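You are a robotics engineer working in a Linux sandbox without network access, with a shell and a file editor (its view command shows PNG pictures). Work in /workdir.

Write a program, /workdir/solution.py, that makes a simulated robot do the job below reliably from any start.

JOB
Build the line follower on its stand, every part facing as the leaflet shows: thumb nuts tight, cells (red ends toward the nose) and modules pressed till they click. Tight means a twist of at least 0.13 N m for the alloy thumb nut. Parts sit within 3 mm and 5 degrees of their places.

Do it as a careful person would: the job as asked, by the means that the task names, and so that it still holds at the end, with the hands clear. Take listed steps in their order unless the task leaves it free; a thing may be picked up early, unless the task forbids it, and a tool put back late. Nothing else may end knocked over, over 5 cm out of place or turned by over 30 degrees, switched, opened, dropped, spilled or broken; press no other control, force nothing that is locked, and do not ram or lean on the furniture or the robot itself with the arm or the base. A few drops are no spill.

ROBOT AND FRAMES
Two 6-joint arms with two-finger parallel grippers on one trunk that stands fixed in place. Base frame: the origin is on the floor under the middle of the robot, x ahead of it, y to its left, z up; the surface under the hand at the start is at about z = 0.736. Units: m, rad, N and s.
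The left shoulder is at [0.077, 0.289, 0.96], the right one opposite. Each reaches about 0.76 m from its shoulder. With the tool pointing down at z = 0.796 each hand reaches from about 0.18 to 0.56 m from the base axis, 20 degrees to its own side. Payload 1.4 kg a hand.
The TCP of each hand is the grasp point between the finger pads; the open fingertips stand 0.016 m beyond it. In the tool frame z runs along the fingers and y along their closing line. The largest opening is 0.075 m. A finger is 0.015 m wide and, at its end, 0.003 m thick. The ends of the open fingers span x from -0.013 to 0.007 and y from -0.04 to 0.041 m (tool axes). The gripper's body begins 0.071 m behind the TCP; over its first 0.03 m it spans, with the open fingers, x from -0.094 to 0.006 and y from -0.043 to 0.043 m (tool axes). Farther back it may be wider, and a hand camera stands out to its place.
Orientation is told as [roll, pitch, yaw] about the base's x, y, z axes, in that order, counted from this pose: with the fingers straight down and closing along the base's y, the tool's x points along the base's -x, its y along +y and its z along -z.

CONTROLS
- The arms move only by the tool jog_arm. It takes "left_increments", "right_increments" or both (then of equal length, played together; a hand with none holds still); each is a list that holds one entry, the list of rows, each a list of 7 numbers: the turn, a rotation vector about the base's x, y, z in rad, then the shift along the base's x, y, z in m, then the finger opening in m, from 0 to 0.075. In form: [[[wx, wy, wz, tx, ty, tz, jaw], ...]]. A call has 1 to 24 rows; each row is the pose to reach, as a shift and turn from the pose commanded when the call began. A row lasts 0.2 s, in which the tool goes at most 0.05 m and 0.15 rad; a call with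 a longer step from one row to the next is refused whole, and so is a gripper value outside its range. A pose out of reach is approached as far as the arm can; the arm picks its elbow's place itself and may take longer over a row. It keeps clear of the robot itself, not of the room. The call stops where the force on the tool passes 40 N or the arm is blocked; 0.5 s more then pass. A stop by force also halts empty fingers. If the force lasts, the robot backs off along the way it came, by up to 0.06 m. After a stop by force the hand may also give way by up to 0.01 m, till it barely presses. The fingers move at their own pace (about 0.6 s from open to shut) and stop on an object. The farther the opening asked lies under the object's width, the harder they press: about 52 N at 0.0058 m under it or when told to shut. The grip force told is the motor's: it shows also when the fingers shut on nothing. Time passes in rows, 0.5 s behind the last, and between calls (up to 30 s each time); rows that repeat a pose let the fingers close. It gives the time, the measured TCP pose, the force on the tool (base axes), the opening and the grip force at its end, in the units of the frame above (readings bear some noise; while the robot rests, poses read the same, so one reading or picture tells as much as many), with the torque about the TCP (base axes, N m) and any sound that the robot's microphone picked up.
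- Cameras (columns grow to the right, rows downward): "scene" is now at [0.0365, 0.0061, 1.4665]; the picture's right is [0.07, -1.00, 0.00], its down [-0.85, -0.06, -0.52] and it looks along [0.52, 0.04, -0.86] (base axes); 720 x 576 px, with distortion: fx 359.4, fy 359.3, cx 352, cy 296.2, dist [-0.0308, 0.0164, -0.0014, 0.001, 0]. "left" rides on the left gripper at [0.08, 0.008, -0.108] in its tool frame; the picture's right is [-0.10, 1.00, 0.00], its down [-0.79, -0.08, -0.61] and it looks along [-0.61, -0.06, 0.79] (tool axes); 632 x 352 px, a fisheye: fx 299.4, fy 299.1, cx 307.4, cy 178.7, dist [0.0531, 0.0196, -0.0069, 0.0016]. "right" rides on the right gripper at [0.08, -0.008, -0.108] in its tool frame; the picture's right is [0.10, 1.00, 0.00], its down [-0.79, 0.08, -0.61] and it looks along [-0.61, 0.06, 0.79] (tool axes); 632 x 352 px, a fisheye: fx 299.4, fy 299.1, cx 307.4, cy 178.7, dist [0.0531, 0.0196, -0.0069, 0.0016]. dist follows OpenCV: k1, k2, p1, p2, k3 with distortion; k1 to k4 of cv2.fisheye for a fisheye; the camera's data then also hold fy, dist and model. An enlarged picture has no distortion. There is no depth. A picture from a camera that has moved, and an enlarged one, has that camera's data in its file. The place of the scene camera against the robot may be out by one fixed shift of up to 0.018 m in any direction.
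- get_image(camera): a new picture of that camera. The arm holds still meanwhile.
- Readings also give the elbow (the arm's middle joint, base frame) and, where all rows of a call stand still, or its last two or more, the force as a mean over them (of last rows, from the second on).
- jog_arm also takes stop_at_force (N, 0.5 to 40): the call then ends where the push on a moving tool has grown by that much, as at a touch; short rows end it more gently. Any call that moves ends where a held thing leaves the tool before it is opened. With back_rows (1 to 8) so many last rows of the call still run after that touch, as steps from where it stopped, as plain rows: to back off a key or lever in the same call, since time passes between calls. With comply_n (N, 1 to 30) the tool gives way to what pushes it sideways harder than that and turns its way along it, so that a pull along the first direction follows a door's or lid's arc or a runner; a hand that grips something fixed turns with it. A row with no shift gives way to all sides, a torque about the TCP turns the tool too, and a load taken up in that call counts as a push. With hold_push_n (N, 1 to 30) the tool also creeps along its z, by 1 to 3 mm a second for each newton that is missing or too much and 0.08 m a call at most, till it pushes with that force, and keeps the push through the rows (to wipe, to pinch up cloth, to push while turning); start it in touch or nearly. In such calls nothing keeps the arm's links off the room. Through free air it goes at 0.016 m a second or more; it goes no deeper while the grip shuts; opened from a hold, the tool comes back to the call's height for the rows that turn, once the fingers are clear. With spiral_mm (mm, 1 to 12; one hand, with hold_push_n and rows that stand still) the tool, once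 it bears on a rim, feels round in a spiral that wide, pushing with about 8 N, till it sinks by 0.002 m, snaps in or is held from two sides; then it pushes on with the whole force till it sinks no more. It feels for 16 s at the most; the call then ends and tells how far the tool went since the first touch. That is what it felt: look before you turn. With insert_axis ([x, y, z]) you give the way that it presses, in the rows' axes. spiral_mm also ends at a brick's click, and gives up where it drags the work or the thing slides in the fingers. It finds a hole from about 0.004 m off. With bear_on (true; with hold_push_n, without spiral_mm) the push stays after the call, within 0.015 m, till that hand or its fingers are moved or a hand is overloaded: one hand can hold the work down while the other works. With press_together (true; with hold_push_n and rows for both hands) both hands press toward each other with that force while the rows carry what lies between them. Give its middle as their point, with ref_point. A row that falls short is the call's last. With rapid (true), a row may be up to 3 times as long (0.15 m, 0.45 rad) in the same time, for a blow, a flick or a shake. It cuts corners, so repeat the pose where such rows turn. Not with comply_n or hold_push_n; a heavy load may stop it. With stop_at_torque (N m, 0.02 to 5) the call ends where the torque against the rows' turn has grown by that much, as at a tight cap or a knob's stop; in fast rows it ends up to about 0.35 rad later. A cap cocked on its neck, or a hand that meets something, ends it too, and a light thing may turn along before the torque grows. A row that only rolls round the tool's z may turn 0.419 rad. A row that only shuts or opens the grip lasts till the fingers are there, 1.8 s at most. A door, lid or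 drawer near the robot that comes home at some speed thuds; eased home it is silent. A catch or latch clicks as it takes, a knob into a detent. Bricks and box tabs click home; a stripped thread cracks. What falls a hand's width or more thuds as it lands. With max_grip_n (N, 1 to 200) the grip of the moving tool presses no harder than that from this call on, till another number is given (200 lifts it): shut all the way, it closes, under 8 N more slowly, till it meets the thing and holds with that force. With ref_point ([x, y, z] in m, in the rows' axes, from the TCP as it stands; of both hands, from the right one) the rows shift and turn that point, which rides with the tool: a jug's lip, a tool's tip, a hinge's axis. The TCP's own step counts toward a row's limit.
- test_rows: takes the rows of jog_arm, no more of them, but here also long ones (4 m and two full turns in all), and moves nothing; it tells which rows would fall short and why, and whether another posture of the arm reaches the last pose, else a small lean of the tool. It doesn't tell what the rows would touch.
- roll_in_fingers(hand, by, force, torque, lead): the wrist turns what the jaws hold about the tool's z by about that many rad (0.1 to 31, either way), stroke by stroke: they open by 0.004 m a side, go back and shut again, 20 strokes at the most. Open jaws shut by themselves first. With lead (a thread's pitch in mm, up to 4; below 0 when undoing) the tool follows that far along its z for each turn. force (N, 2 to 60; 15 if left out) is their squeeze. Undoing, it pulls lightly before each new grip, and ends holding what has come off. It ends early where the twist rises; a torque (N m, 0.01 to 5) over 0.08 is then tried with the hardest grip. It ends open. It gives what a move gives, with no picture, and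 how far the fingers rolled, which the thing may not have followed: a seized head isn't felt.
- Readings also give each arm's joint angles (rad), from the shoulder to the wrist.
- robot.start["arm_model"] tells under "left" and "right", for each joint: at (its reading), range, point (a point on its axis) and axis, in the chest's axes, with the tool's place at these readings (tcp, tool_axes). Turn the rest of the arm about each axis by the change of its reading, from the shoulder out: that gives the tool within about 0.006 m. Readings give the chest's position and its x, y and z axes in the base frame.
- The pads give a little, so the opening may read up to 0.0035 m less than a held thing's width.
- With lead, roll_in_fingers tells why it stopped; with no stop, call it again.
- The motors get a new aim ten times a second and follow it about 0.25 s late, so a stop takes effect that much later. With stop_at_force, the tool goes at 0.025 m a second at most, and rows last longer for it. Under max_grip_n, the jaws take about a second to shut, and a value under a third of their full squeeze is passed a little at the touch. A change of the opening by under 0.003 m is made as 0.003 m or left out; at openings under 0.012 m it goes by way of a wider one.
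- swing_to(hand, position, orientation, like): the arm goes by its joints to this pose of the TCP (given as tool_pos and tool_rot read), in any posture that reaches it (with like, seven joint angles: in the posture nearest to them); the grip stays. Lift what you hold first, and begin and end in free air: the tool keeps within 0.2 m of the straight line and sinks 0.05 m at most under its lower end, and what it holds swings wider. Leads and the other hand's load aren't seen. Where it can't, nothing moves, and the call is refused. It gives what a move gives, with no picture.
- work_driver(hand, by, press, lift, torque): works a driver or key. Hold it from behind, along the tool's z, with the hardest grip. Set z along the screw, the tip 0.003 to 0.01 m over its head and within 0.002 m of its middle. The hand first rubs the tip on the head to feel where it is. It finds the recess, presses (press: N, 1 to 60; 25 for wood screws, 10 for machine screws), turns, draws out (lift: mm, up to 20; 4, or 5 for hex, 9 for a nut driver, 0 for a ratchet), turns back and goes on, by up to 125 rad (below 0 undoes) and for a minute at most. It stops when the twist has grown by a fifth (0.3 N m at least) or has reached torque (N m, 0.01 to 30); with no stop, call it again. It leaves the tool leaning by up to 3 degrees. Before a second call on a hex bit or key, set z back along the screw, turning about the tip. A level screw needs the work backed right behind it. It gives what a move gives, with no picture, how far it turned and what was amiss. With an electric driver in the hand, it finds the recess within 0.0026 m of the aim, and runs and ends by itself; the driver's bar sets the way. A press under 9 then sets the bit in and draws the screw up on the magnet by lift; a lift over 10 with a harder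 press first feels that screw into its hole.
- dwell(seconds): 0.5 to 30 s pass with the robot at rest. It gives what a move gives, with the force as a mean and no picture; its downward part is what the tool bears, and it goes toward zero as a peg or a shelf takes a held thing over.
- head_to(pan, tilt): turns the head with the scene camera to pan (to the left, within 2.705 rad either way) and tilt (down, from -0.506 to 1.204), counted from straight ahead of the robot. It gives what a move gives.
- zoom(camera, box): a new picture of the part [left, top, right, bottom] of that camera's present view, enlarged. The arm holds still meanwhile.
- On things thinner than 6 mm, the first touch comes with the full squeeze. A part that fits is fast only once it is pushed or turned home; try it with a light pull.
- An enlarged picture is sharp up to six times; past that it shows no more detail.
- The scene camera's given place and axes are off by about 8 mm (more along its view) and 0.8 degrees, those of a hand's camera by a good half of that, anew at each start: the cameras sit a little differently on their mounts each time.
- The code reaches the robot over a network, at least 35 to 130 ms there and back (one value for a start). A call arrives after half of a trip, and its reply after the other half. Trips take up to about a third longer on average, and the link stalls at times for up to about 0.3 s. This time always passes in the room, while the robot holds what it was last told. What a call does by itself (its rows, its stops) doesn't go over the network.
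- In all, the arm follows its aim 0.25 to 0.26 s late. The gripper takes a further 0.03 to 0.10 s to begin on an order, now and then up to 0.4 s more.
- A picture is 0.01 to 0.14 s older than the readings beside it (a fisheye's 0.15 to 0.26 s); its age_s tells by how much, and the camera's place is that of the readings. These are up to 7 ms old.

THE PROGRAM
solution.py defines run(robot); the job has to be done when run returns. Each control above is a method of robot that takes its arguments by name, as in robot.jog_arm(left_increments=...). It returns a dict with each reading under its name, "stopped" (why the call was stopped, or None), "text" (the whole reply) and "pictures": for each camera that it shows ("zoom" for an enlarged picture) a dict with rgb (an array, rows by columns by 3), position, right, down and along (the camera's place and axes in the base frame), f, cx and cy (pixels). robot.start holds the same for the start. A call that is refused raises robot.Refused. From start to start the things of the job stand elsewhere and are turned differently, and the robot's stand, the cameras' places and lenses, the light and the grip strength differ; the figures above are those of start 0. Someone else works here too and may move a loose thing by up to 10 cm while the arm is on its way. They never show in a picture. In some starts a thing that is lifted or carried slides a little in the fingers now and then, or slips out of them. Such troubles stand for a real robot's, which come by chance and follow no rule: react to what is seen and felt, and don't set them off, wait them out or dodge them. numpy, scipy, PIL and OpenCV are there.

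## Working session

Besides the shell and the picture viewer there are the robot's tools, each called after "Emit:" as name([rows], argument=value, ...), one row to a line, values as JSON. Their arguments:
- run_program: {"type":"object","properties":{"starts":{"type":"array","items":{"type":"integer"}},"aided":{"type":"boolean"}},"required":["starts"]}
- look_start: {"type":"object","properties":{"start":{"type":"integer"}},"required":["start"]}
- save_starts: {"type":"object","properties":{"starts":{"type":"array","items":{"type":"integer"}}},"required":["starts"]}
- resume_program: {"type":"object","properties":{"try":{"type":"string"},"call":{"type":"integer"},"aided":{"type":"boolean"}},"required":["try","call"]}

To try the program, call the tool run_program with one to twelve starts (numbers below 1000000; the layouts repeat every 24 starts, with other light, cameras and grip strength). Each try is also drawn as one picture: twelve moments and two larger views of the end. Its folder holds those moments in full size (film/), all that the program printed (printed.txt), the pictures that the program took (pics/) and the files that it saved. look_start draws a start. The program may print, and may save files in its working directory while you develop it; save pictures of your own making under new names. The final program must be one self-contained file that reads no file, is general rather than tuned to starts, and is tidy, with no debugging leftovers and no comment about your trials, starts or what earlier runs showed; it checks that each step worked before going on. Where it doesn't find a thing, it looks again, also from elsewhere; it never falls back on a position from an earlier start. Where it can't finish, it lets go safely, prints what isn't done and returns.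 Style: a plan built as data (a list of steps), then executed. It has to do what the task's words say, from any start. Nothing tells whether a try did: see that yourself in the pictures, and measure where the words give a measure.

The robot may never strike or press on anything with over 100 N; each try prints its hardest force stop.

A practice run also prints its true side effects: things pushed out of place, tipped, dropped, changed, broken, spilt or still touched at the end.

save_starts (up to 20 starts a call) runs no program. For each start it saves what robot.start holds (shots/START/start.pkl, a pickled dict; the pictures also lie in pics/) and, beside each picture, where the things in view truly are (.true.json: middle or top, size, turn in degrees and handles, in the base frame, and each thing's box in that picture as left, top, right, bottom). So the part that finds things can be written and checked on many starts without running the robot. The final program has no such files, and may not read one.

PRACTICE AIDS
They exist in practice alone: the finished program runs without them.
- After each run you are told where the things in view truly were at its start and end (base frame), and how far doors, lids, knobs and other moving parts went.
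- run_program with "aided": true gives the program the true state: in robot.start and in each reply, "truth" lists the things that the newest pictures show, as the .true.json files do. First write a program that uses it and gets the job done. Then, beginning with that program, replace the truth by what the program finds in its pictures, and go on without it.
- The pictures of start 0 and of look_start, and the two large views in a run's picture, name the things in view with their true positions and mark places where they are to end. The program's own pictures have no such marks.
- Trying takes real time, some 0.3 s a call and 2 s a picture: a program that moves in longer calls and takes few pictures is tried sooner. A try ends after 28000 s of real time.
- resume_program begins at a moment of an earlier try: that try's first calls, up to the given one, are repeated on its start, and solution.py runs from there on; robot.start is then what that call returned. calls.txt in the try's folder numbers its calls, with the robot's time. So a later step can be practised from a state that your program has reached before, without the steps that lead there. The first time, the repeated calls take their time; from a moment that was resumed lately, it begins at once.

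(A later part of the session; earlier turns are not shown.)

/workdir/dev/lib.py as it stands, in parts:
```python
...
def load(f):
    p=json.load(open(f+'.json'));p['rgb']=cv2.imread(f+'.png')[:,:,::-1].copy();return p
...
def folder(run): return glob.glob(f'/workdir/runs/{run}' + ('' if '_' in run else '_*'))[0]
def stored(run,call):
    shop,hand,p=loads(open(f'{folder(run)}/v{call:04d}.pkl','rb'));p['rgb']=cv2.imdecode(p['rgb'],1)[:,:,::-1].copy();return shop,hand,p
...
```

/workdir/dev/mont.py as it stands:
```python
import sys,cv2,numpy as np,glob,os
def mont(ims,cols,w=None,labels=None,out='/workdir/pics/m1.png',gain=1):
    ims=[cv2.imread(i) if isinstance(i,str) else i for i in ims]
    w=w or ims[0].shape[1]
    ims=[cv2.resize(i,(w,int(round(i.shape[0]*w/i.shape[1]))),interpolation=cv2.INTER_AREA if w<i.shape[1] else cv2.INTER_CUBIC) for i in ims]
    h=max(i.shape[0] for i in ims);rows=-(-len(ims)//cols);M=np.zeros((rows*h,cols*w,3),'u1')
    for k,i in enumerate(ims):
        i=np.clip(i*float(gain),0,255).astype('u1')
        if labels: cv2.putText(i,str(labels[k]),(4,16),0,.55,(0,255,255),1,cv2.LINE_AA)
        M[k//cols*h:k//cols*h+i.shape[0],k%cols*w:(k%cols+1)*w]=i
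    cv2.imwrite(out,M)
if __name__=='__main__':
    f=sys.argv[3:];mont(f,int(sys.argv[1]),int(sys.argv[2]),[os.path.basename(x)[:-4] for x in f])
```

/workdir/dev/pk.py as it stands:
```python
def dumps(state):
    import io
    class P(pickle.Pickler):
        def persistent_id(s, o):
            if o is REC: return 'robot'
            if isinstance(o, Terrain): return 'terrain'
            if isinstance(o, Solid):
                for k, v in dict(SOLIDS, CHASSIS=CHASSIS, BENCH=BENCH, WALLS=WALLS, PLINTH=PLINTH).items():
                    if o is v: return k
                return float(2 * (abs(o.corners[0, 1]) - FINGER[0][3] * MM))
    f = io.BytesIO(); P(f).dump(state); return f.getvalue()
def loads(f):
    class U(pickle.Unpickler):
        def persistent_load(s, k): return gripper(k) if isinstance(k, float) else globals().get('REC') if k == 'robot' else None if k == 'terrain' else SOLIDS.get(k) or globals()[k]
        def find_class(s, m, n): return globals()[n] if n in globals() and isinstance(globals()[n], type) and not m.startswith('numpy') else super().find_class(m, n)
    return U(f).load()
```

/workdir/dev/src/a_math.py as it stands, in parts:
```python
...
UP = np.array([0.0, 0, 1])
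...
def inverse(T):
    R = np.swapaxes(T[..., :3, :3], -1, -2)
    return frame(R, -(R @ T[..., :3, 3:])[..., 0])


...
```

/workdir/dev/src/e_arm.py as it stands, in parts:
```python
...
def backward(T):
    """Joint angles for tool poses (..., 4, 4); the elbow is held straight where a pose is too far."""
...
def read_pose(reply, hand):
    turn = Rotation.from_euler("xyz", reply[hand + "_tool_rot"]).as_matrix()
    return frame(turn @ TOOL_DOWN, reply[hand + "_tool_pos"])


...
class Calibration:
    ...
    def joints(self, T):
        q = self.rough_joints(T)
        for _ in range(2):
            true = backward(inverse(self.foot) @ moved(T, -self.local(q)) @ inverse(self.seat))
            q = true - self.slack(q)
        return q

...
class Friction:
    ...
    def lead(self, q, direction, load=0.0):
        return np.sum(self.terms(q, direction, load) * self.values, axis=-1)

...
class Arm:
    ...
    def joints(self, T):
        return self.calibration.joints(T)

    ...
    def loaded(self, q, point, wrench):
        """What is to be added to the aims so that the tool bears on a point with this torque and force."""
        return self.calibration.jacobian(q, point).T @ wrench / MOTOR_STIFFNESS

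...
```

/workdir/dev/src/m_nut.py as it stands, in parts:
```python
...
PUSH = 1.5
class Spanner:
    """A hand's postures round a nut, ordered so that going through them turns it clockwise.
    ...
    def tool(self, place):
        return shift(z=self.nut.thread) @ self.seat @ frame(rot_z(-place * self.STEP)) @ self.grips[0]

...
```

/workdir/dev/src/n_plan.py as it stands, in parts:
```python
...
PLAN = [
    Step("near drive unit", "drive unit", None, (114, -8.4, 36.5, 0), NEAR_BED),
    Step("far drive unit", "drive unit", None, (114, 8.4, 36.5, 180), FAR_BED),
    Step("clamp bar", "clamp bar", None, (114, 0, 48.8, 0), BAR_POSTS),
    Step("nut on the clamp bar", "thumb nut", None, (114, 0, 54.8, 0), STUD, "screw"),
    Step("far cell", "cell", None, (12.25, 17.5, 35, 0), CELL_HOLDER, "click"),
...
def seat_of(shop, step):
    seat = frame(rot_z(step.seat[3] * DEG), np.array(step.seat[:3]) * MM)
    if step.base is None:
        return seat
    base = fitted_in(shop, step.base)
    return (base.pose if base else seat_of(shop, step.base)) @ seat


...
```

```bash
cd /workdir/dev; cat L; ./L 038 170 | grep -v -e nudge -e '^.\{0,14\}study' -e strips | sed -n 1,210p
```

```text
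#!/bin/bash
# L run [filter]
cat /workdir/runs/$1*/log.txt | sed 's/  */ /g; s/np.float64//g; s/array//g; s/\.\([0-9]\)[0-9]\{8,\}/.\1/g; s/\[ /[/g; s/ \]/]/g' | cut -c1-${2:-260}
[1 0s] board 0.74 
[9 10s] travel left 8 to [-387.4 -253.04 337.65] miss [-0.26 0.77 0.71 -3.03 -1.7 0.36] None
[11 14s] travel right 13 to [96.91 -97.44 174.32] miss [0.53 0. -0.12 -0.94 0.01 2.49] None
[12 14s] look 0.81 859 [-0.03 -0.03 3.12 3.26 5.12 -4.04]
[16 31s] travel right 7 to [306.46 -123.64 158.73] miss [-0.4 -0. 0.06 0.65 0.4 1.25] None
[17 31s] look 0.78 240 [0.08 0.36 -0.12 -0.61 -1.06 -0.04]
[20 39s] travel right 6 to [205.41 19.67 164.16] miss [0.64 0.37 -0.12 -1.98 1.81 3.58] None
[21 39s] look 0.86 493 [-0.03 -0.02 0.08 1.09 -0.29 -0.39]
[26 48s] travel right 13 to [322.57 -336.09 333.93] miss [-0.19 0.09 0.22 -0.73 -0.67 -0.03] None
[28 52s] travel left 12 to [-92.72 -117. 169.27] miss [-0. -0.15 -0.2 1.4 0.62 -0.62] None
[29 52s] look 0.8 862 [1.48 -1.09 0.51 9.21 0.1 -3.94]
[33 61s] travel left 7 to [-305.87 -122.02 157.07] miss [-0.57 0.05 0. -1.73 -2.82 -1.65] None
[34 61s] look 0.77 339 [0.47 -0.79 0.25 1.95 0.24 0.35]
[37 65s] travel left 6 to [-214.36 24.47 167.67] miss [0.39 -0.39 0.05 1.05 0.63 1.5] None
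[38 65s] look 0.77 521 [0.22 -0.22 -0.04 0.69 1.29 -0.04]
[41 71s] travel left 6 to [-381.59 83.86 152.61] miss [0.71 -0.16 0.18 -2.49 1.43 3.87] None
[42 71s] look 0.61 221 [-0.08 -0.23 0.12 -1.8 -0.37 -1.13]
[44 76s] travel left 11 to [-378.31 -250.94 336.64] miss [0.13 0.51 0.01 0.05 0.88 0.16] None
[46 80s] travel right 13 to [377.7 65.51 128.78] miss [0.78 -0.11 0.06 1.08 2.01 3.29] None
[47 80s] look 0.92 116 [0.23 0.04 0.02 0.77 -0.76 -1.96]
[49 90s] travel right 13 to [7.5 -194.1 169.66] miss [-0.36 0.1 0.08 -2.05 2.1 -2.17] None
[50 90s] look 0.77 704 [0.21 -0.06 -0.06 0.33 -0.39 -0.46]
[51 90s] PARTS rang [192. -167. -4.] line [176. -75. 7.] driv [59. -119. 9.] cont [463. -11. -6.] line [474. -86. -5.] thum [252. 157. 6.] thum [89. 125. 6.] cell [-211. 
[51 90s] start thumb nut 3.56 right width 17.8 33.8 skew -8.0 along [-0.49 0.51 -0.71] tip [-2. 2. 5.76] 43
[52 104s] travel right 11 to [95.96 122.74 50.59] miss [0.89 -0.06 -0.1 1.85 4.44 3.3] None
[53 104s] look 0.75 529 [-0.17 -0.12 -0.01 1.16 0.05 0.22]
[54 104s] found off by [-0.02 -0.02 0.18 0.2 -0.31 -0.11]
[55 106s] at grip [0.58 -0.01 -0.31 1.78 2.87 2.35]
[57 109s] settled [-0.05 -0.59 -0.06 0.24 -0.3 0.26] [0.39 -3.37 -0.83]
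[58 110s] gripped 16.7 of 17.8 38.4
[60 111s] look 0.8 219 [-0.27 0.02 0.05 -0.06 -0.51 0.13]
[60 111s] held 0.99 [-0.09 0.01 0.09 -0.57 -0.02 -0.04]
[60 111s] stop 6.79 False [70. -200. -5.98] tilt 0.0 along [-0.5 0.5 -0.71] 33.8
[61 115s] travel right 13 to [78.71 -207.98 23.7] miss [-0.07 -0.17 0.08 2.62 -1.84 -1.67] None
[62 115s] look 0.76 320 [0.18 0.07 -0.2 -0.72 -0.35 -0.26]
[62 115s] held 0.96 [0.05 0.08 -0.05 -0. 0.04 0.01]
[63 118s] put down [0.46 0.17 -0.01 -0.4 1.23 1.52] [0.67 -1.93 3.18]
[65 120s] === STEP 0 near drive unit
[65 120s] start drive unit 1.64 left width 8.0 24.0 skew 0.0 along [0. 0. -1.] tip [18.05 -61.5 2.5] 1
[66 125s] travel right 14 to [323.66 -337.22 334.37] miss [0.19 -0.17 0.2 0.02 -0.65 0.55] None
[68 129s] travel left 14 to [-197.82 -13.93 80.71] miss [-0.58 -0.39 0.59 1.23 -2.83 -0.29] None
[69 129s] look 0.69 403 [-0.21 -0.07 -0.07 0.57 -0.94 -0.33]
[70 129s] found off by [0.22 -4.16 0.21 -1.18 0.02 1.02]
[71 132s] at grip [-0.65 0.32 -0.03 -0.72 -2.94 1.03]
[73 134s] settled [-0.26 -0.45 -0.08 -0.13 -0.17 0.67] [1.75 3.62 -0.64]
[74 135s] gripped 7.6 of 8.0 57.7
[76 137s] look 0.58 147 [0.16 0.08 0.17 -0.51 -0.13 -0.22]
[76 137s] held 0.77 [-0.66 -0.64 0.98 -0.19 0.16 0.03]
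[76 137s] stop 1.14 True [114. -41.16 36.5] tilt 40.0 along [0.64 -0.01 -0.77] 24.0
[77 141s] travel left 13 to [113.43 -72.11 102.29] miss [0.16 0.56 0.05 -2.41 0.8 -3.72] None
[78 141s] look 0.77 563 [0.77 -0.13 0.09 1.79 0.36 0.72]
[78 141s] held 0.83 [0.2 0.38 0.03 0.16 -0.06 -0.04]
[80 143s] look 0.67 474 [0.08 0.02 0.32 -2.37 2.66 -0.14]
[80 143s] held 0.86 [-0.11 -0.6 -0.02 0.05 -0. 0.]
[80 143s] line up [-0.23 0.56 -0.79 2.36 -3.46 -0.6] [-0.11 0.28 -0.39 1.24 -2.24 -0.3]
[82 146s] lined [-0.03 0.28 -0.35 0.21 -0.55 -0.01]
[83 147s] dipped [-0.51 0.1 0.72 -1.89 -2.89 20.4] gate 26 [-5.36 -4.39 -0.19]
[85 149s] look 0.66 422 [-0.11 0.02 -0.12 0.83 -1.51 0.29]
[85 149s] held 0.77 [0. -0.16 -0.09 0. 0. -0.02]
[85 149s] line up [-0.28 0.7 -0.16 -3.97 0.04 -4.58] [-0.28 0.23 -0.16 -3.78 1.71 -2.29]
[87 151s] look 0.67 425 [-0.05 -0.02 -0.01 0.19 -0.1 0.06]
[87 151s] held 0.73 [0.04 0.27 0.01 -0.06 -0.03 0.03]
[87 151s] line up [0.18 -0.77 -0.16 0.45 1.88 1.68] [0.18 -0.26 -0.16 0.12 3.17 0.84]
[92 158s] lined [-0.4 -0.25 0.09 -0.27 -0.26 0.88]
[93 159s] dipped [0.08 1.19 -0.05 -0.76 -0.26 4.04] gate 7.5 [0.67 0.51 0.61]
[94 160s] down [0.03 -0.07 -0.28 0.35 -0.05 -0.69] [7.23 7.3 -0.85]
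[97 163s] look 0.65 509 [-0.04 0.04 0.1 -0.73 0.8 0.5]
[97 163s] located drive unit 0.81 [0.11 -0.31 -0.22 -0.61 0.23 0.38]
[97 163s] TRUTH drive [114.2 -40.7 36.5] y0 t27 chass [0.2 -0.6 37.5] y0 t0
[97 163s] done 0 42 s 32 calls
[97 163s] === STEP 1 far drive unit
[97 163s] start drive unit 8.0 left width 8.0 24.0 skew 0.0 along [0. 0. -1.] tip [-20.05 -61.5 2.5] 43
[98 178s] travel left 15 to [-334.67 -15.57 77.1] miss [-0.59 -0.04 0.19 2.48 -4.47 -3.9] None
[99 178s] look 0.62 251 [-0.13 -0.12 0.07 -0.52 -0.32 -0.35]
[100 178s] found off by [0.12 -2.61 0.06 -1.01 -0.08 -0.83]
[101 180s] at grip [0.33 -0.03 -0.11 0.77 0.57 0.11]
[101 180s] settled [0.33 -0.03 -0.11 0.77 0.57 0.11] [1.36 0.4 2.41]
[102 182s] gripped 7.6 of 8.0 58.1
[104 183s] look 0.47 83 [0.53 0.27 -0.06 3.17 -0.69 -0.35]
[104 183s] held 0.78 [-0.19 1.5 -0.62 0.34 -0.08 0.07]
[104 183s] stop 7.53 False [-70. -210. 8.9] tilt 16.8 along [-0.24 -0.15 -0.96] 24.0
[105 187s] travel left 13 to [-101.43 -214.88 52.52] miss [-0.76 0.36 -0. -3.43 -1.95 -3.58] None
[106 187s] look 0.85 128 [-0. 0.11 0.09 0.47 -0.5 1.28]
[106 187s] held 0.8 [0.33 -0.53 0.24 0.09 0.13 -0.04]
[107 189s] put down [-0.51 0.48 0.14 -3.74 -0.38 1.94] [-0.8 0.03 4.5]
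[109 192s] start drive unit 3.16 right width 60.0 75.0 skew 0.0 along [-0.46 -0.56 -0.69] tip [1.37 -64.88 -7.74] 43
[110 196s] travel left 15 to [-381.07 -252.17 337.57] miss [-0.22 0.62 -0.08 -1.97 -0.93 1.95] None
[112 201s] travel right 18 to [-87.75 -225.48 47.84] miss [-0.64 -1.11 -0.45 3.33 -2.09 -3.36] None
[113 201s] look 0.97 99 [0.17 -0.04 0.08 -0.06 0.96 -0.16]
[114 201s] found off by [-0.16 0.2 -1.82 0.07 2.16 1.52]
[115 204s] at grip [-0.03 -0.12 0.23 -0.97 -1.72 0.07]
[117 207s] settled [-0.08 -0.12 0.06 0.42 -0.41 0.16] [1.05 -4.56 -0.54]
[118 208s] gripped 58.9 of 60.0 57.2
[120 210s] look 0.0 0 [0. 0. 0. 0. 0. 0.]
[120 210s] held 0.81 [-0.17 0.23 -0.38 0.79 -0.13 -0.68]
[120 210s] stop 0.65 True [114. 41.16 36.5] tilt 10.0 along [0. 0.5 -0.86] 75.0
[121 214s] travel right 16 to [113.71 63.57 77.76] miss [-0.91 -0.12 0.64 -0.12 -5.78 -6.37] None
[122 214s] look 0.75 507 [0.13 -0.03 -0.22 1.63 0.89 -0.23]
[122 214s] held 0.89 [0. -0.16 0.05 -0.19 0.04 0.07]
[124 216s] look 0.83 396 [-0.03 0.01 0.04 -0.01 0.1 0.04]
[124 216s] held 0.87 [0.02 0.06 -0.03 0.12 -0.03 -0.08]
[124 216s] line up [-0.01 -0.16 0.18 -0.28 -0.11 0.66] [-0. -0.08 0.09 -0.12 -0.19 0.33]
[124 216s] lined [-0. -0.08 0.09 -0.12 -0.19 0.33]
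[125 218s] dipped [-0.91 -0.03 -0.14 0.69 0.75 20.72] gate 26 [0.81 -0.82 1.09]
[127 220s] look 0.73 452 [-0.06 -0.03 0.2 -1.77 -0.41 -0.12]
[127 220s] held 0.85 [0.02 0.01 -0. -0.12 0. 0.12]
[127 220s] line up [0.51 0.2 0.09 -0.43 1.5 4.67] [0.51 0.07 0.09 -0.07 0.29 2.34]
[132 226s] lined [0.02 0.03 0.04 -0.22 0.82 -0.28]
[133 228s] dipped [-0.75 -0.29 -0.05 0.37 -1.38 2.79] gate 7.5 [1.69 -7.47 0.24]
[134 229s] down [0.08 0.12 0.06 -0.24 -1.07 0.43] [-2.1 7.44 -2.24]
[137 232s] look 0.77 541 [0. 0.02 0. 0.02 0.22 0.14]
[137 232s] located drive unit 0.89 [-0.76 -0.9 -0.4 0.68 -0.95 0.53]
[137 232s] TRUTH drive [114. 39.9 36.5] y180 t11 drive [114.1 -41.7 36.5] y0 t27 chass [0.2 -0.6 37.5] y0 t0
[137 232s] done 1 69 s 40 calls
[137 232s] === STEP 2 clamp bar
[137 232s] start clamp bar 4.73 left width 18.0 34.0 skew 0.0 along [0. 0.77 -0.64] tip [0. -28.26 1.91] 1
[138 236s] travel right 16 to [323.49 -338.77 335.1] miss [0.45 0.08 -0.23 -0.07 -2.04 1.53] None
[140 241s] travel left 11 to [-395.87 -61.57 53.29] miss [0.3 0.05 0.21 -1.87 -1.06 -0.91] None
[141 241s] look 0.65 260 [-0.36 -0.14 0.13 0. -2.77 0.28]
[142 241s] found off by [-0.49 -0.14 0.15 0.27 0.45 0.52]
[143 243s] at grip [0.54 0.22 0.06 -2.09 0.5 1.18]
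[146 247s] settled [0.47 -0.3 -0.36 -0.1 0.37 -0.39] [-0.75 0.44 -2.9]
[147 248s] gripped 17.1 of 18.0 47.3
[149 250s] look 0.66 155 [0.28 -0.21 -0.17 0.26 -0.07 0.34]
[149 250s] held 0.86 [-0.19 0.4 0.18 -0.14 -0.1 -0.04]
[149 250s] stop 2.15 True [114. 0. 51.8] tilt 0.0 along [0. 0.78 -0.63] 34.0
[150 254s] travel left 15 to [112.75 -42.26 93.08] miss [-0.27 0.15 -0.04 -1.12 -1.96 -0.66] None
[151 254s] look 0.81 831 [0.03 -0.32 -0.41 0.81 -0.87 0.03]
[151 254s] held 0.75 [0.15 -0.16 -0.18 -0.09 0.05 0.02]
[154 258s] look 0.76 522 [0. 0.06 0.02 0.27 -0.16 -0.06]
[154 258s] held 0.83 [0.04 0.08 -0.02 0.08 0.02 -0.01]
[154 258s] line up [0.03 -0.57 0.28 -0.28 0.61 -0.01] [0.02 -0.38 0.19 -0.47 1.02 -0.01]
[156 261s] lined [-0.05 0.13 -0.45 0.51 0.86 0.11]
[157 263s] dipped [-0.11 0.27 0.73 -1.37 -0.82 16.4] gate 17.2 [-6.28 -2.7 1.93]
[158 263s] look 0.8 502 [0.01 -0.06 0. -0.03 -0. 0.27]
[158 263s] held 0.79 [-0.02 0.07 0.04 0.04 -0. -0.01]
[158 263s] seen [-0.14 0.2 0.73 -1.08 -0.66 16.79]
[161 267s] look 0.76 567 [0.05 0. -0.02 0.18 0.07 -0.19]
[161 267s] held 0.71 [-0.06 -0.4 0.01 -0.16 -0.03 0.04]
[161 267s] line up [-0.85 0.61 -0.74 -1.48 -1.05 -5.02] [-0.56 0.41 -0.49 -0.71 -0.77 -2.51]
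[162 267s] look 0.76 563 [-0. -0. -0. -0.01 -0.01 0.]
[162 267s] held 0.73 [-0.02 0.04 0.02 0.01 0. 0.]
[162 267s] line up [-0.8 0.58 -0.73 -1.47 -1.03 -4.99] [-0.54 0.39 -0.49 -0.71 -0.75 -2.49]
[163 267s] look 0.76 566 [0. -0.01 0. -0. 0.02 -0.01]
[163 267s] held 0.71 [0.06 0.05 -0.05 0.01 0.01 -0.01]
[163 267s] line up [-0.76 0.66 -0.72 -1.48 -1.03 -4.95] [-0.5 0.44 -0.48 -0.73 -0.76 -2.47]
[171 279s] lined [-0.23 -0.41 0.02 1.4 0.8 -0.05]
[172 280s] dipped [0.29 0.84 0.01 -0.77 -0.18 16.52] gate 17.2 [-2.08 -1.3 2.67]
[173 280s] look 0.79 492 [-0.08 0.03 0.02 0.03 0.03 -0.1]
[173 280s] held 0.8 [0.05 0.3 -0.04 0.14 0.01 -0.04]
[173 280s] seen [-0.06 0.77 0.02 -0.61 -0.17 16.34]
[177 285s] look 0.8 499 [0.01 -0.01 0. -0.08 -0.02 0.24]
[177 285s] held 0.78 [0.05 -0.03 -0.08 -0.01 0.01 0.01]
[177 285s] line up [-0.05 -0.56 -0.04 1.4 1.05 4.03] [-0.03 -0.37 -0.03 0.94 0.97 2.01]
[185 296s] lined [0.18 0.64 0.11 0.79 0.16 0.15]
[186 297s] dipped [-0.45 -0.63 -0.19 -1.03 0.1 15.96] gate 17.2 [0.59 -0.92 2.69]
[187 297s] look 0.8 510 [-0.03 -0.01 0.08 -0.45 0.54 -0.27]
[187 297s] held 0.79 [-0.05 -0.01 0.04 -0.01 -0.01 -0.]
[187 297s] seen [-0.42 -0.6 -0.08 -1.31 0.89 15.45]
[190 301s] look 0.75 524 [0.05 0.08 -0.1 0.05 0.02 0.25]
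[190 301s] held 0.79 [0.04 -0.07 -0.08 -0.03 -0. 0.02]
[190 301s] line up [0.33 1.35 0.45 -0.46 -0.66 0.43] [0.22 0.9 0.3 -0.92 -1.19 0.21]
[192 305s] lined [-0.07 0.89 -0.15 0.9 0.28 0.07]
[193 306s] dipped [-0.01 -0.72 0.38 -1.47 -0.17 11.41] gate 17.2 [-7.35 -4.08 2.3]
[195 307s] look 0.73 484 [-0.07 -0.09 -0.03 0.29 -0.24 -0.01]
[195 307s] slide search 0.0 -0.0 0.0 -0.0 [-0. -0. -0. 0. -0. -0.]
[195 307s] held 0.0 [-0. -0. 0. 0. -0. -0.]
[195 307s] TROUBLE the clamp bar does not show in the fingers
[195 307s] stop 8.29 False [-70. -210. -0.33] tilt 12.0 along [0.54 -0.31 -0.78] 34.0
[196 314s] travel left 18 to [-106.35 -195.03 33.25] miss [-0.73 1.46 0.33 -3.8 -3.83 -3.46] None
[197 314s] look 0.9 107 [-0.16 0.15 0.24 -1.99 0.54 -0.97]
[197 314s] held 0.7 [-0.08 -0.23 0.14 -0. 0.03 0.02]
[198 316s] put down [-0.02 0.01 0.22 -1.25 0.49 -0.17] [0.09 0.75 3.01]
[201 320s] start clamp bar 2.0 right width 18.0 34.0 skew 0.0 along [-0.15 0.09 -0.98] tip [0. 28.9 2.33] 1
[202 324s] travel left 13 to [-381.47 -250.02 337.38] miss [0.01 0.14 -0.2 -1.42 -0.52 1.87] None
[204 329s] travel right 16 to [-39.61 -229.64 32.16] miss [-0.82 -0.68 -0.3 4.2 -4.31 -3.95] None
[205 329s] look 0.83 334 [-0.11 0.03 0.16 -0.45 -1.61 0.25]
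[206 329s] found off by [-0.12 -0.18 0.28 0.14 -0.93 0.19]
[207 331s] at grip [-1. -0.87 -0.27 4.6 -5.04 -1.03]
[211 336s] settled [0.21 0.22 0.21 -0.05 0.04 0.23] [0.14 -0.52 -0.4]
[212 337s] gripped 16.7 of 18.0 38.3
[214 339s] look 0.78 44 [-0.15 0.11 0.13 0.01 -0.65 1.68]
[214 339s] held 0.88 [-0.05 -0.07 0.38 -0.68 0.03 -0.01]
[214 339s] stop 0.07 True [114. 0. 51.8] tilt 0.0 along [0. 0.18 -0.98] 34.0
[215 342s] travel right 9 to [116.77 -29.06 99.97] miss [0.06 -0.03 -0.35 2.74 3.31 0.44] None
[216 342s] look 0.83 632 [-0.03 -0.13 -0.23 0.09 0.03 -0.05]
[216 342s] held 0.86 [0.06 -0.02 -0.05 -0.01 -0.01 0.03]
[219 345s] look 0.79 443 [0.06 0.04 0.28 -0.57 -0.31 0.3]
[219 345s] held 0.88 [-0.09 -0.63 -0.07 0.04 -0.02 -0.04]
[219 345s] line up [-0.79 -0.42 -0.25 1.06 0.44 -0.68] [-0.53 -0.28 -0.17 1.67 1.04 -0.34]
[220 347s] lined [-0.78 -0.02 0.05 -0.76 -0.95 -0.73]
[221 349s] dipped [0.17 -0.23 -0.08 0.6 -0.3 11.27] gate 17.2 [3.01 -6.62 -0.65]
[222 349s] look 0.79 460 [0.06 -0.01 -0.03 -0.45 0.14 -0.46]
[222 349s] held 0.85 [0.01 -0.1 -0.01 0. -0.01 0.]
[222 349s] line up [-0.32 0.24 0.17 -0.46 1.09 -1.6] [-0.21 0.16 0.12 -1. 1.55 -0.8]
[224 352s] lined [-0.35 0.07 0.36 -0.22 0.37 -0.77]
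[225 353s] dipped [0.04 -0.25 -0.54 0.06 -0.05 5.64] gate 6 [1.67 -1.93 1.39]
[226 353s] look 0.77 464 [-0.09 -0.02 -0.01 -0.04 0.04 0.21]
[226 353s] held 0.79 [-0.08 -0.16 -0.05 -0.01 -0.03 0.01]
[226 353s] seen [0.09 -0.22 -0.52 0.12 -0.19 5.57]
[228 355s] look 0.79 450 [0.12 -0.02 0.02 0.19 -0.09 0.01]
[228 355s] held 0.85 [0.09 -0.01 0.01 0.01 0.04 -0.02]
[228 355s] line up [-0.35 0.25 0.52 0.05 -0.48 -3.04] [-0.23 0.16 0.35 -0.35 0.41 -1.52]
[229 357s] lined [0.02 0.26 0.35 -0.59 0.55 0.06]
[230 358s] dipped [-0.27 -0.46 -0.51 0.22 -0.12 5.79] gate 6 [1.15 -2.08 2.18]
[231 358s] look 0.76 458 [-0.09 0.01 -0.01 -0.14 0.05 -0.03]
[231 358s] held 0.8 [-0.05 0.01 -0.02 -0.02 -0.04 0.02]
[231 358s] seen [-0.39 -0.4 -0.51 0.15 -0.25 5.57]
[233 361s] look 0.79 456 [0.05 -0.02 0.02 0.12 -0.44 -0.37]
[233 361s] held 0.89 [0.01 -0. -0.01 0.02 0.04 -0.02]
```

View /workdir/runs/038_start22/film.png

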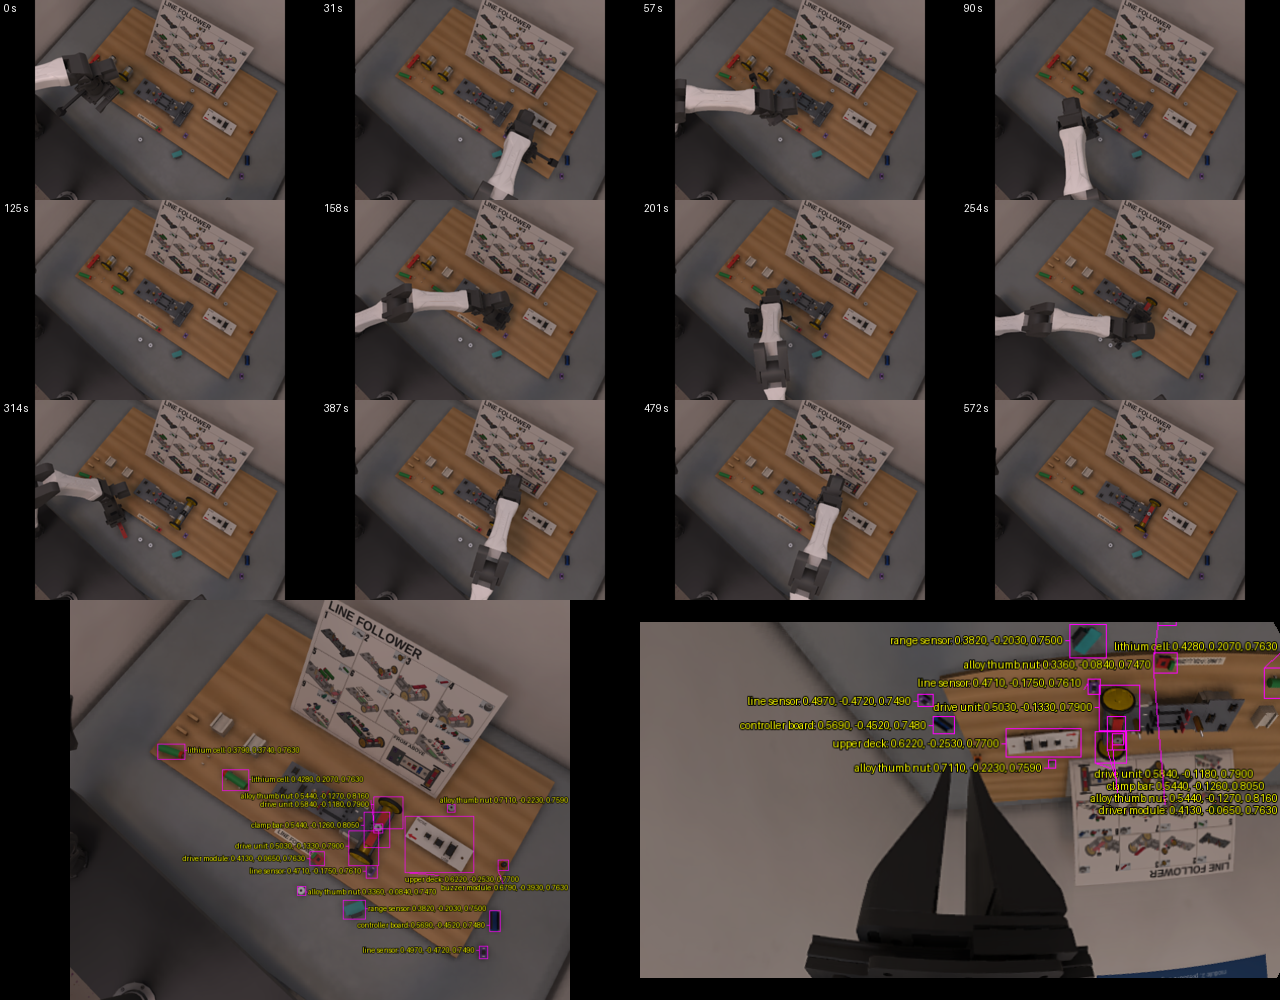

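```bash
cd /workdir/dev; ./L 038 150 | grep -v -e nudge -e '^.\{0,14\}study' -e strips -e ' held' -e 'line up' | awk -F'[][ ]' '$2>=234' | grep -v -e 'lined' -e seen | awk '!/ look/ || ++n%4==0' | head -120
```

```text
[236 365s] dipped [-0.69 -0.58 -0.47 0.17 0.1 4.01] gate 6 [0.69 -2.52 1.18]
[241 370s] dipped [-1.15 -0.8 -0.05 0.18 -0.15 5.8] gate 6 [1.43 -4.73 1.56]
[244 372s] look 0.79 463 [0.07 -0.04 -0.01 0.07 0.2 0.27]
[246 376s] dipped [-0.77 -0.59 0.02 -0.74 0.97 6.05] gate 6 [-0.4 -1.58 2.28]
[254 385s] dipped [-1.05 -0.89 0.01 0.28 -0.12 6.21] gate 6 [2.25 -7.85 1.83]
[257 387s] look 0.79 466 [-0.03 -0.02 0.01 0.02 0.02 -0.36]
[258 389s] dipped [-0.93 -0.86 -0.01 0.1 -0.11 5.72] gate 6 [2.23 -4.72 0.96]
[266 398s] dipped [-1.18 -0.93 -0.02 0.14 -0.28 5.63] gate 6 [2.04 -7.12 2.04]
[267 398s] TROUBLE the clamp bar does not go into its seat
[267 398s] stop 6.43 False [-70. -210. -8.98] tilt 0.0 along [0.08 0.13 -0.99] 34.0
[268 404s] travel right 14 to [-85.51 -239.73 26.26] miss [-0.32 0.01 0.58 0.56 -2. -0.01] None
[269 404s] look 0.9 179 [-0.16 0.09 0.4 -0.24 -3.74 1.4]
[270 406s] put down [-0.24 -0.11 0.08 0.59 -0.64 0.9] [1.97 -1.97 1.19]
[273 410s] start clamp bar 2.01 right width 18.0 34.0 skew 0.0 along [-0.09 -0.15 -0.98] tip [0. -28.9 2.33] 1
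[274 414s] travel right 18 to [-52.4 -184.42 34.29] miss [0.02 -0.51 -0.55 1.18 -1.22 -1.83] None
[276 414s] found off by [-0.29 0.14 -0.46 -0.69 2.41 0.2]
[277 417s] at grip [0.61 0.05 -0.14 -0.93 2.2 1.41]
[280 421s] settled [-0.1 -0.27 -0.11 0.6 -0.42 0.14] [0.25 -0.42 -1.6]
[281 422s] gripped 16.7 of 18.0 41.5
[283 423s] stop 0.07 True [114. 0. 51.8] tilt 0.0 along [-0. 0.17 -0.98] 34.0
[284 428s] travel right 15 to [115.86 -30.34 99.31] miss [-0.15 -0.07 0.11 1.77 0.61 -0.5] None
[287 430s] look 0.79 418 [0.15 0.05 0.09 0.54 0.14 0.09]
[296 442s] dipped [-0.94 0.26 0.3 -0.11 0.01 11.36] gate 17.2 [1.69 -7.46 -0.37]
[299 445s] dipped [-1.37 -0.1 0.12 0.47 0.01 1.67] gate 6 [-0.19 -1.5 1.19]
[300 446s] down [0.19 0.17 -0.24 0.11 0.22 -0.72] [-2.23 8.84 0.08]
[303 449s] located clamp bar 0.86 [-0.23 -0.12 -0.32 0.29 -0.26 -0.34]
[303 449s] TRUTH clamp [114. -1.4 51.5] y0 t0 chass [-0.7 -0.5 37.5] y0 t0
[303 449s] done 2 217 s 166 calls
[303 449s] === STEP 3 nut on the clamp bar
[303 449s] start thumb nut 2.05 right width 17.8 33.8 skew 0.0 along [0.15 0.31 -0.94] tip [1.32 2.29 3.14] 1
[304 454s] travel right 16 to [19.53 -208.47 33.03] miss [-0.58 -0.19 -0.85 4.66 -3.42 -3.29] None
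[306 454s] found off by [-0.01 -0. -0.04 -0.03 0.17 -0.]
[307 457s] at grip [-0.89 -1.08 -0.22 5.69 -3.89 -1.16]
[310 460s] settled [0.13 -0.03 0.22 -0.04 -1.03 -0.24] [-0.05 -0.38 -1.7]
[311 461s] gripped 16.7 of 17.8 40.7
[313 463s] look 0.7 27 [-0.2 -0. 0.07 0.01 -0.32 0.19]
[313 463s] stop 0.55 True [114. -0. 60.8] tilt 0.0 along [-0.35 -0. -0.94] 33.8
[314 469s] travel right 22 to [118.9 0.04 96.3] miss [-0.22 -0.18 -0.06 0.63 0.02 -3.09] None
[318 473s] dipped [-1.08 -0.27 -0.24 -0.04 -0.04 1.36] gate 6.5 [0.14 -8.59 1.43]
[318 473s] down [-1.08 -0.27 -0.24 -0.04 -0.04 1.36] [0.14 -8.59 1.43]
[321 475s] located thumb nut 0.96 [-0. -0.24 0.02 -0.33 -0.09 0.18]
[321 475s] spanner right 11 5 along [-0.34 0. -0.94] tip [-0.77 0. 2.46] 28.8
[322 479s] travel right 11 to [114.53 -2.02 98.81] miss [0.29 0.4 -0.11 -0.68 2.52 1.72] None
[323 479s] look 0.78 963 [-0.06 0.01 0.15 -0.42 0.19 0.54]
[325 485s] stroke 9.85 4.47 gap 15.6 twist 0.06 [4.38 4.53 0.07]
[326 490s] stroke 9.71 4.15 gap 15.6 twist 0.08 [3.3 4.1 1.47]
[327 494s] stroke 9.69 3.83 gap 16.0 twist 0.05 [1.9 3.68 0.4]
[328 499s] stroke 9.68 3.5 gap 15.6 twist 0.02 [2.59 4.22 1.21]
[329 504s] stroke 9.84 3.17 gap 15.6 twist 0.08 [2.51 3.16 0.07]
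[330 508s] stroke 9.84 2.85 gap 15.6 twist 0.08 [2.66 3.26 0.17]
[331 513s] stroke 9.7 2.52 gap 15.6 twist 0.05 [1.92 3.27 0.25]
[332 518s] stroke 9.93 2.19 gap 15.6 twist 0.09 [3.09 3.09 0.39]
[333 523s] stroke 9.85 1.86 gap 15.6 twist 0.08 [2.33 2.94 1.05]
[334 527s] stroke 9.68 1.54 gap 16.0 twist 0.04 [1.73 4. 1.66]
[335 532s] stroke 9.85 1.21 gap 9.5 twist 0.04 [-3.26 9.93 -0.99]
[335 532s] TROUBLE the fingers have lost the thumb nut
[336 534s] spanner right 11 5 along [-0.34 0. -0.94] tip [-0.77 0. 2.46] 28.8
[337 536s] travel right 10 to [114.39 -6.78 92.59] miss [-0.25 -0.22 -0.63 -0.82 -2.24 -0.92] None
[340 543s] stroke 9.98 0.88 gap 9.1 twist 0.08 [-4.1 8.95 -6.26]
[340 543s] TROUBLE the fingers have lost the thumb nut
[341 545s] spanner right 11 5 along [-0.34 0. -0.94] tip [-0.77 0. 2.46] 28.8
[342 548s] travel right 11 to [116.55 -6.27 87.05] miss [-0.61 -0.44 -0.78 1.33 -1.73 -6.13] None
[345 554s] stroke 9.63 0.56 gap 9.1 twist 0.11 [-3.52 -4.58 -9.32]
[345 554s] TROUBLE the fingers have lost the thumb nut
[346 556s] spanner right 11 5 along [-0.34 0. -0.94] tip [-0.77 0. 2.46] 28.8
[347 559s] travel right 10 to [117.4 -7.7 86.13] miss [-0.75 -0.51 -0.57 2.18 -3.16 -6.72] None
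[350 566s] stroke 9.74 0.23 gap 9.9 twist 0.08 [19.58 9.7 11.31]
[350 566s] TROUBLE the fingers have lost the thumb nut
[352 570s] travel right 15 to [322.38 -338. 331.63] miss [-0.29 0.2 -0.12 -0.76 -1.88 -2.57] None
[354 572s] travel left 1 to [-379.58 -250.19 335.17] miss [-0.27 -0.52 0.06 0.47 -0.69 -0.33] None
```

```bash
cd /workdir/dev; cat M | head -30; ./M 038 3 420 195 226_held 323 338 343 348; ./L 038 150 | awk -F'[][ ]' '$2>=336' | grep look
```

```text
#!/usr/bin/env python
# M run cols size call[_tag]...   (run/call selects another run)
import os,sys;os.chdir('/workdir/dev');sys.path.insert(0,'.')
from lib import *
run,cols,size=sys.argv[1],int(sys.argv[2]),int(sys.argv[3]);ims=[]
for a in sys.argv[4:]:
    r,_,a=a.rpartition('/');r=r or run;n,_,t=a.partition('_');n=int(n);f=open(folder(r)+'/snaps.pkl','rb');S=[]
    try:
        while True:
            x=loads(f)
            if x[0]==n and x[1].startswith(t): S.append(x)
            if x[0]>n: break
    except EOFError: pass
    shop,hand,p=stored(r,n)
    for _,tag,pose,bodies,others in S[-1:] or [(n,'raw',hand.camera,shop.landmarks(),hand.bodies())]:
        im=cv2.resize(overlay(View(p,pose),bodies,others,1,gain=120/(p['rgb'].mean()+5),spacing=4),(size,size),interpolation=cv2.INTER_AREA);cv2.putText(im,f'{n} {tag}',(3,14),0,.5,(0,255,255),1);ims.append(im)
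while len(ims)%cols: ims.append(ims[0]*0)
cv2.imwrite('/workdir/pics/m1.png',np.vstack([np.hstack(ims[i:i+cols]) for i in range(0,len(ims),cols)]))
[338 536s] look 0.42 373 [0. 0. 0. 0. 0. 0.]
[343 548s] look 0.25 222 [0. 0. 0. 0. 0. 0.]
[348 559s] look 0.22 186 [0. 0. 0. 0. 0. 0.]
```

View /workdir/dev/pics/m1.png

```text
The path /workdir/dev/pics/m1.png does not exist. Please provide a valid path.
```

View /workdir/pics/m1.png

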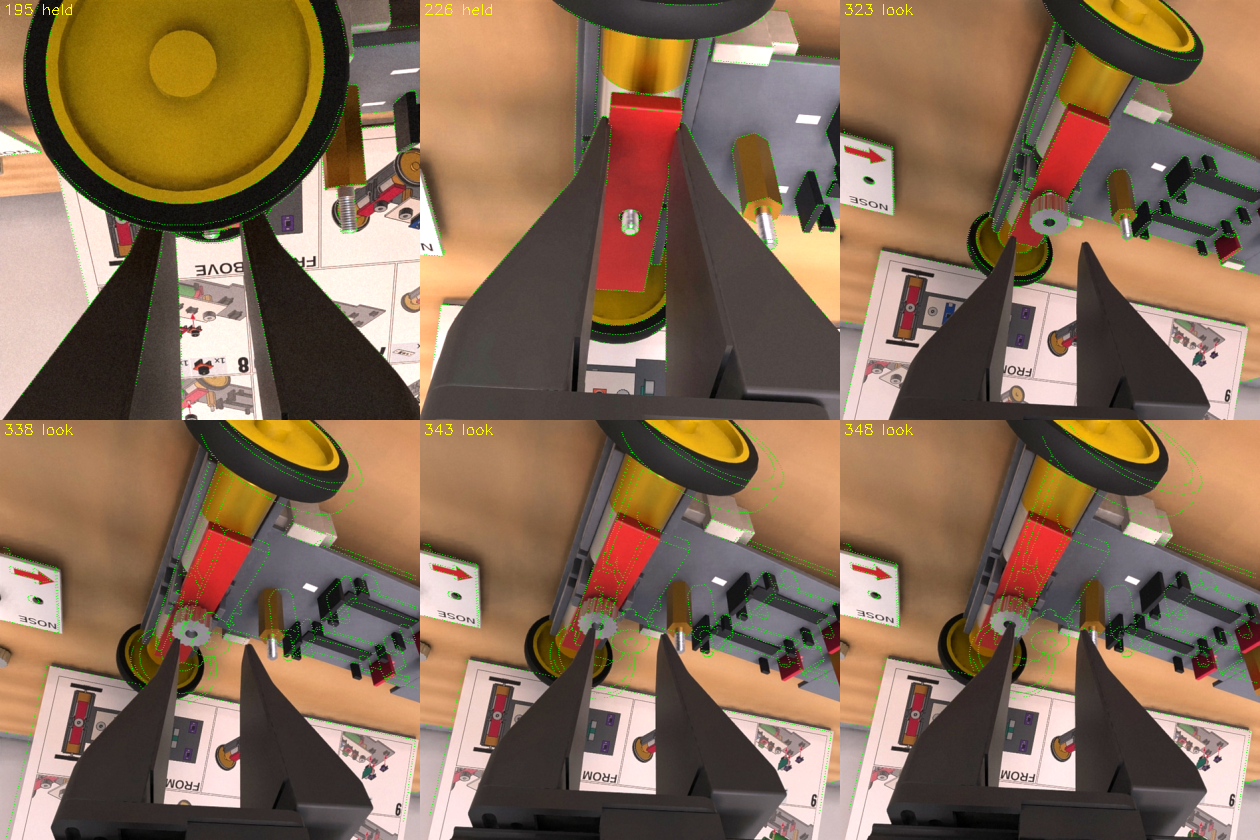

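```bash
cd /workdir/dev; cat w0.py; sed -n 13,60p lib.py | grep -n "def " ; cat > w4.py <<'EOF'
from sv import *
def say(*a,**k): pass
shop,hand,p=stored('038',323)
nut=[q for q in shop.parts if q.fitted and q.kind=='thumb nut'][0]
S=Spanner(shop,nut,seat_of(shop,PLAN[3]));H=S.hand
print(H.friction.values)
Q=np.array([H.joints(S.tool(k)) for k in range(S.last+1)]);print(np.round(Q*1000))
print('lead',np.round(1000*H.friction.lead(Q[-1],np.ones(6))),np.round(1000*H.friction.lead(Q[-1],-np.ones(6))),'load',np.round(1000*H.loaded(Q[-1],nut.middle,np.r_[0,0,0,-PUSH*UP])))
log=pickle.load(open(folder('038')+'/log.pkl','rb'))
for n in range(324,337):
    r=log[n][2];q=backward(inverse(H.stand)@read_pose(r,'right'));print(n,len(log[n][1]['right_increments'][0]),np.round(1000*(q-Q[-1])),np.round(H.calibration.foot[:3,:3]@r['right_ft_force'],1),r['right_finger_gap'],r['stopped'])
print(log[335][2]['text'][:300])
EOF
python w4.py
```

```text
from lib import *
run,first,hand_name,a,b=sys.argv[1],int(sys.argv[2]),sys.argv[3],int(sys.argv[4]),int(sys.argv[5])
L=pickle.load(open(folder(run)+'/log.pkl','rb'));side=1 if hand_name=='left' else -1
shop,_,p=stored(run,a);hand=shop.hands[side<0]
stand=shift(.06,.3*side,.96);signs = np.where(np.equal(JOINT_AXES, 1), 1, -side)
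cmd=forward(hand.aim);np.set_printoptions(precision=1)
print(hand.q*1e3,'scatter',aim_scatter(hand.q)*1e3,'\nrest',hand.friction.lead(hand.q,np.zeros(6))*1e3,'lead',hand.friction.lead(hand.q,np.ones(6))*1e3,hand.friction.values.T*1e3)
last=hand.motors
for i in range(a+1,b+1):
    n,k,e,_=L[i-first]
    if n!='jog_arm' or hand_name+'_increments' not in k: continue
    cmd=moved(cmd,np.array(k[hand_name+'_increments'][0][-1][:6]))
    q=backward(inverse(stand)@read_pose(e,hand_name));told=(np.delete(e[hand_name+'_joint angles'],2)-READ_ZEROS)*signs
    print(i,'pull',(backward(cmd)-last)*1e3,'moved',(q-last)*1e3,'left',(backward(cmd)-q)*1e3,'pose-told',(q-told)*1e3,e[hand_name+'_ft_force'],np.array(e[hand_name+'_wrist_torque'])*10);last=q
7:def render(view,bodies,step=1):
11:def say(*a,**k):
13:def snap(*a,**k): pass
14:def fmt(d): return np.r_[d[:3] / DEG, d[3:] / MM]
16:def keep(*a): pass
17:def checkpoint(*a): pass
19:def folder(run): return glob.glob(f'/workdir/runs/{run}' + ('' if '_' in run else '_*'))[0]
20:def stored(run,call):
22:def replay(run,call):
26:        def zoom(s,**k): s.n+=1;return dict(text='',pictures=dict(zoom=stored(run,s.n-1)[2]))
[[ 0.007  0.145  0.035 -0.003]
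 [ 0.008  0.168  0.031  0.001]
 [ 0.005  0.139  0.018  0.001]
 [ 0.011  0.113  0.012 -0.002]
 [ 0.008  0.126  0.033 -0.001]
 [ 0.01   0.145  0.035 -0.   ]]
[[  347.  1085.  -816.  1223.  -341. -1278.]
 [  351.  1008.  -665.  1060.  -307. -1000.]
 [  357.   954.  -558.   931.  -251.  -726.]
 [  366.   917.  -486.   837.  -176.  -460.]
 [  376.   896.  -443.   781.   -89.  -200.]
 [  386.   889.  -430.   762.     4.    56.]
 [  397.   897.  -445.   782.    97.   313.]
 [  407.   919.  -489.   840.   184.   573.]
 [  415.   956.  -563.   935.   258.   838.]
 [  421.  1011.  -672.  1065.   313.  1111.]
 [  425.  1090.  -824.  1230.   347.  1389.]]
lead [ 4. 30. 14. 10.  8. 10.] [ -9. -38. -14. -15.  -9. -11.] load [ 0.  9.  5.  2. -3.  0.]
324 6 [  -40.  -190.   393.  -476.  -345. -1333.] [0.6 0.8 2.8] 0.0289 None
325 15 [ -3.   4.  -3. -18.  10. -46.] [ 4.4 -9.6  0.5] 0.0156 None
326 18 [ -4.  -4.   9. -32.   0. -86.] [ 3.8 -7.3  0.6] 0.0156 None
327 18 [ -5.   2.   2. -28.  -7. -89.] [ 3.4 -6.6  0.4] 0.016 None
328 18 [ -5.   5.  -6. -23.  -2. -91.] [ 3.5 -5.6  2. ] 0.0156 None
329 18 [ -4.   2.   5. -22.  -2. -47.] [ 4.1 -9.   0.5] 0.0156 None
330 18 [ -4.   2.   6. -24.   0. -47.] [ 4.  -8.6  1.5] 0.0156 None
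331 18 [ -3.   1.  11. -34.  -6. -86.] [ 4.5 -6.8  1. ] 0.0156 None
332 18 [ -3.  -4.  22. -32.   5. -26.] [ 3.6 -7.8 -0.1] 0.0156 None
333 18 [ -2.   5.   2. -20.  -1. -47.] [ 2.6 -5.7  0.9] 0.0156 None
334 18 [ -6.  -2.  14. -40.  -5. -90.] [ 3.8 -7.1  1.6] 0.016 None
335 18 [  0.   7.   9. -60. -11. -40.] [ 2.3 -7.1 -0. ] 0.0095 None
336 4 [  -5.   11. -135.   66.   -9.  -34.] [ 2.1 -8.5 -0.4] 0.0095 None
time: 532.0
left_tool_pos: [0.2298, 0.3549, 1.0892]
left_tool_rot: [0.003, -0.469, 0.302]
left_ft_force: [-0.1, -0.4, -3.9]
left_wrist_torque: [0.01, -0.06, -0.05]
left_finger_gap: 0.0338
left_grasp_force: 0.1
left_joint angles: [-0.311, -0.499, 0.0, 1.761, 1.41, 1.571, -0.009]
left_elbow: [-0.041, 
```

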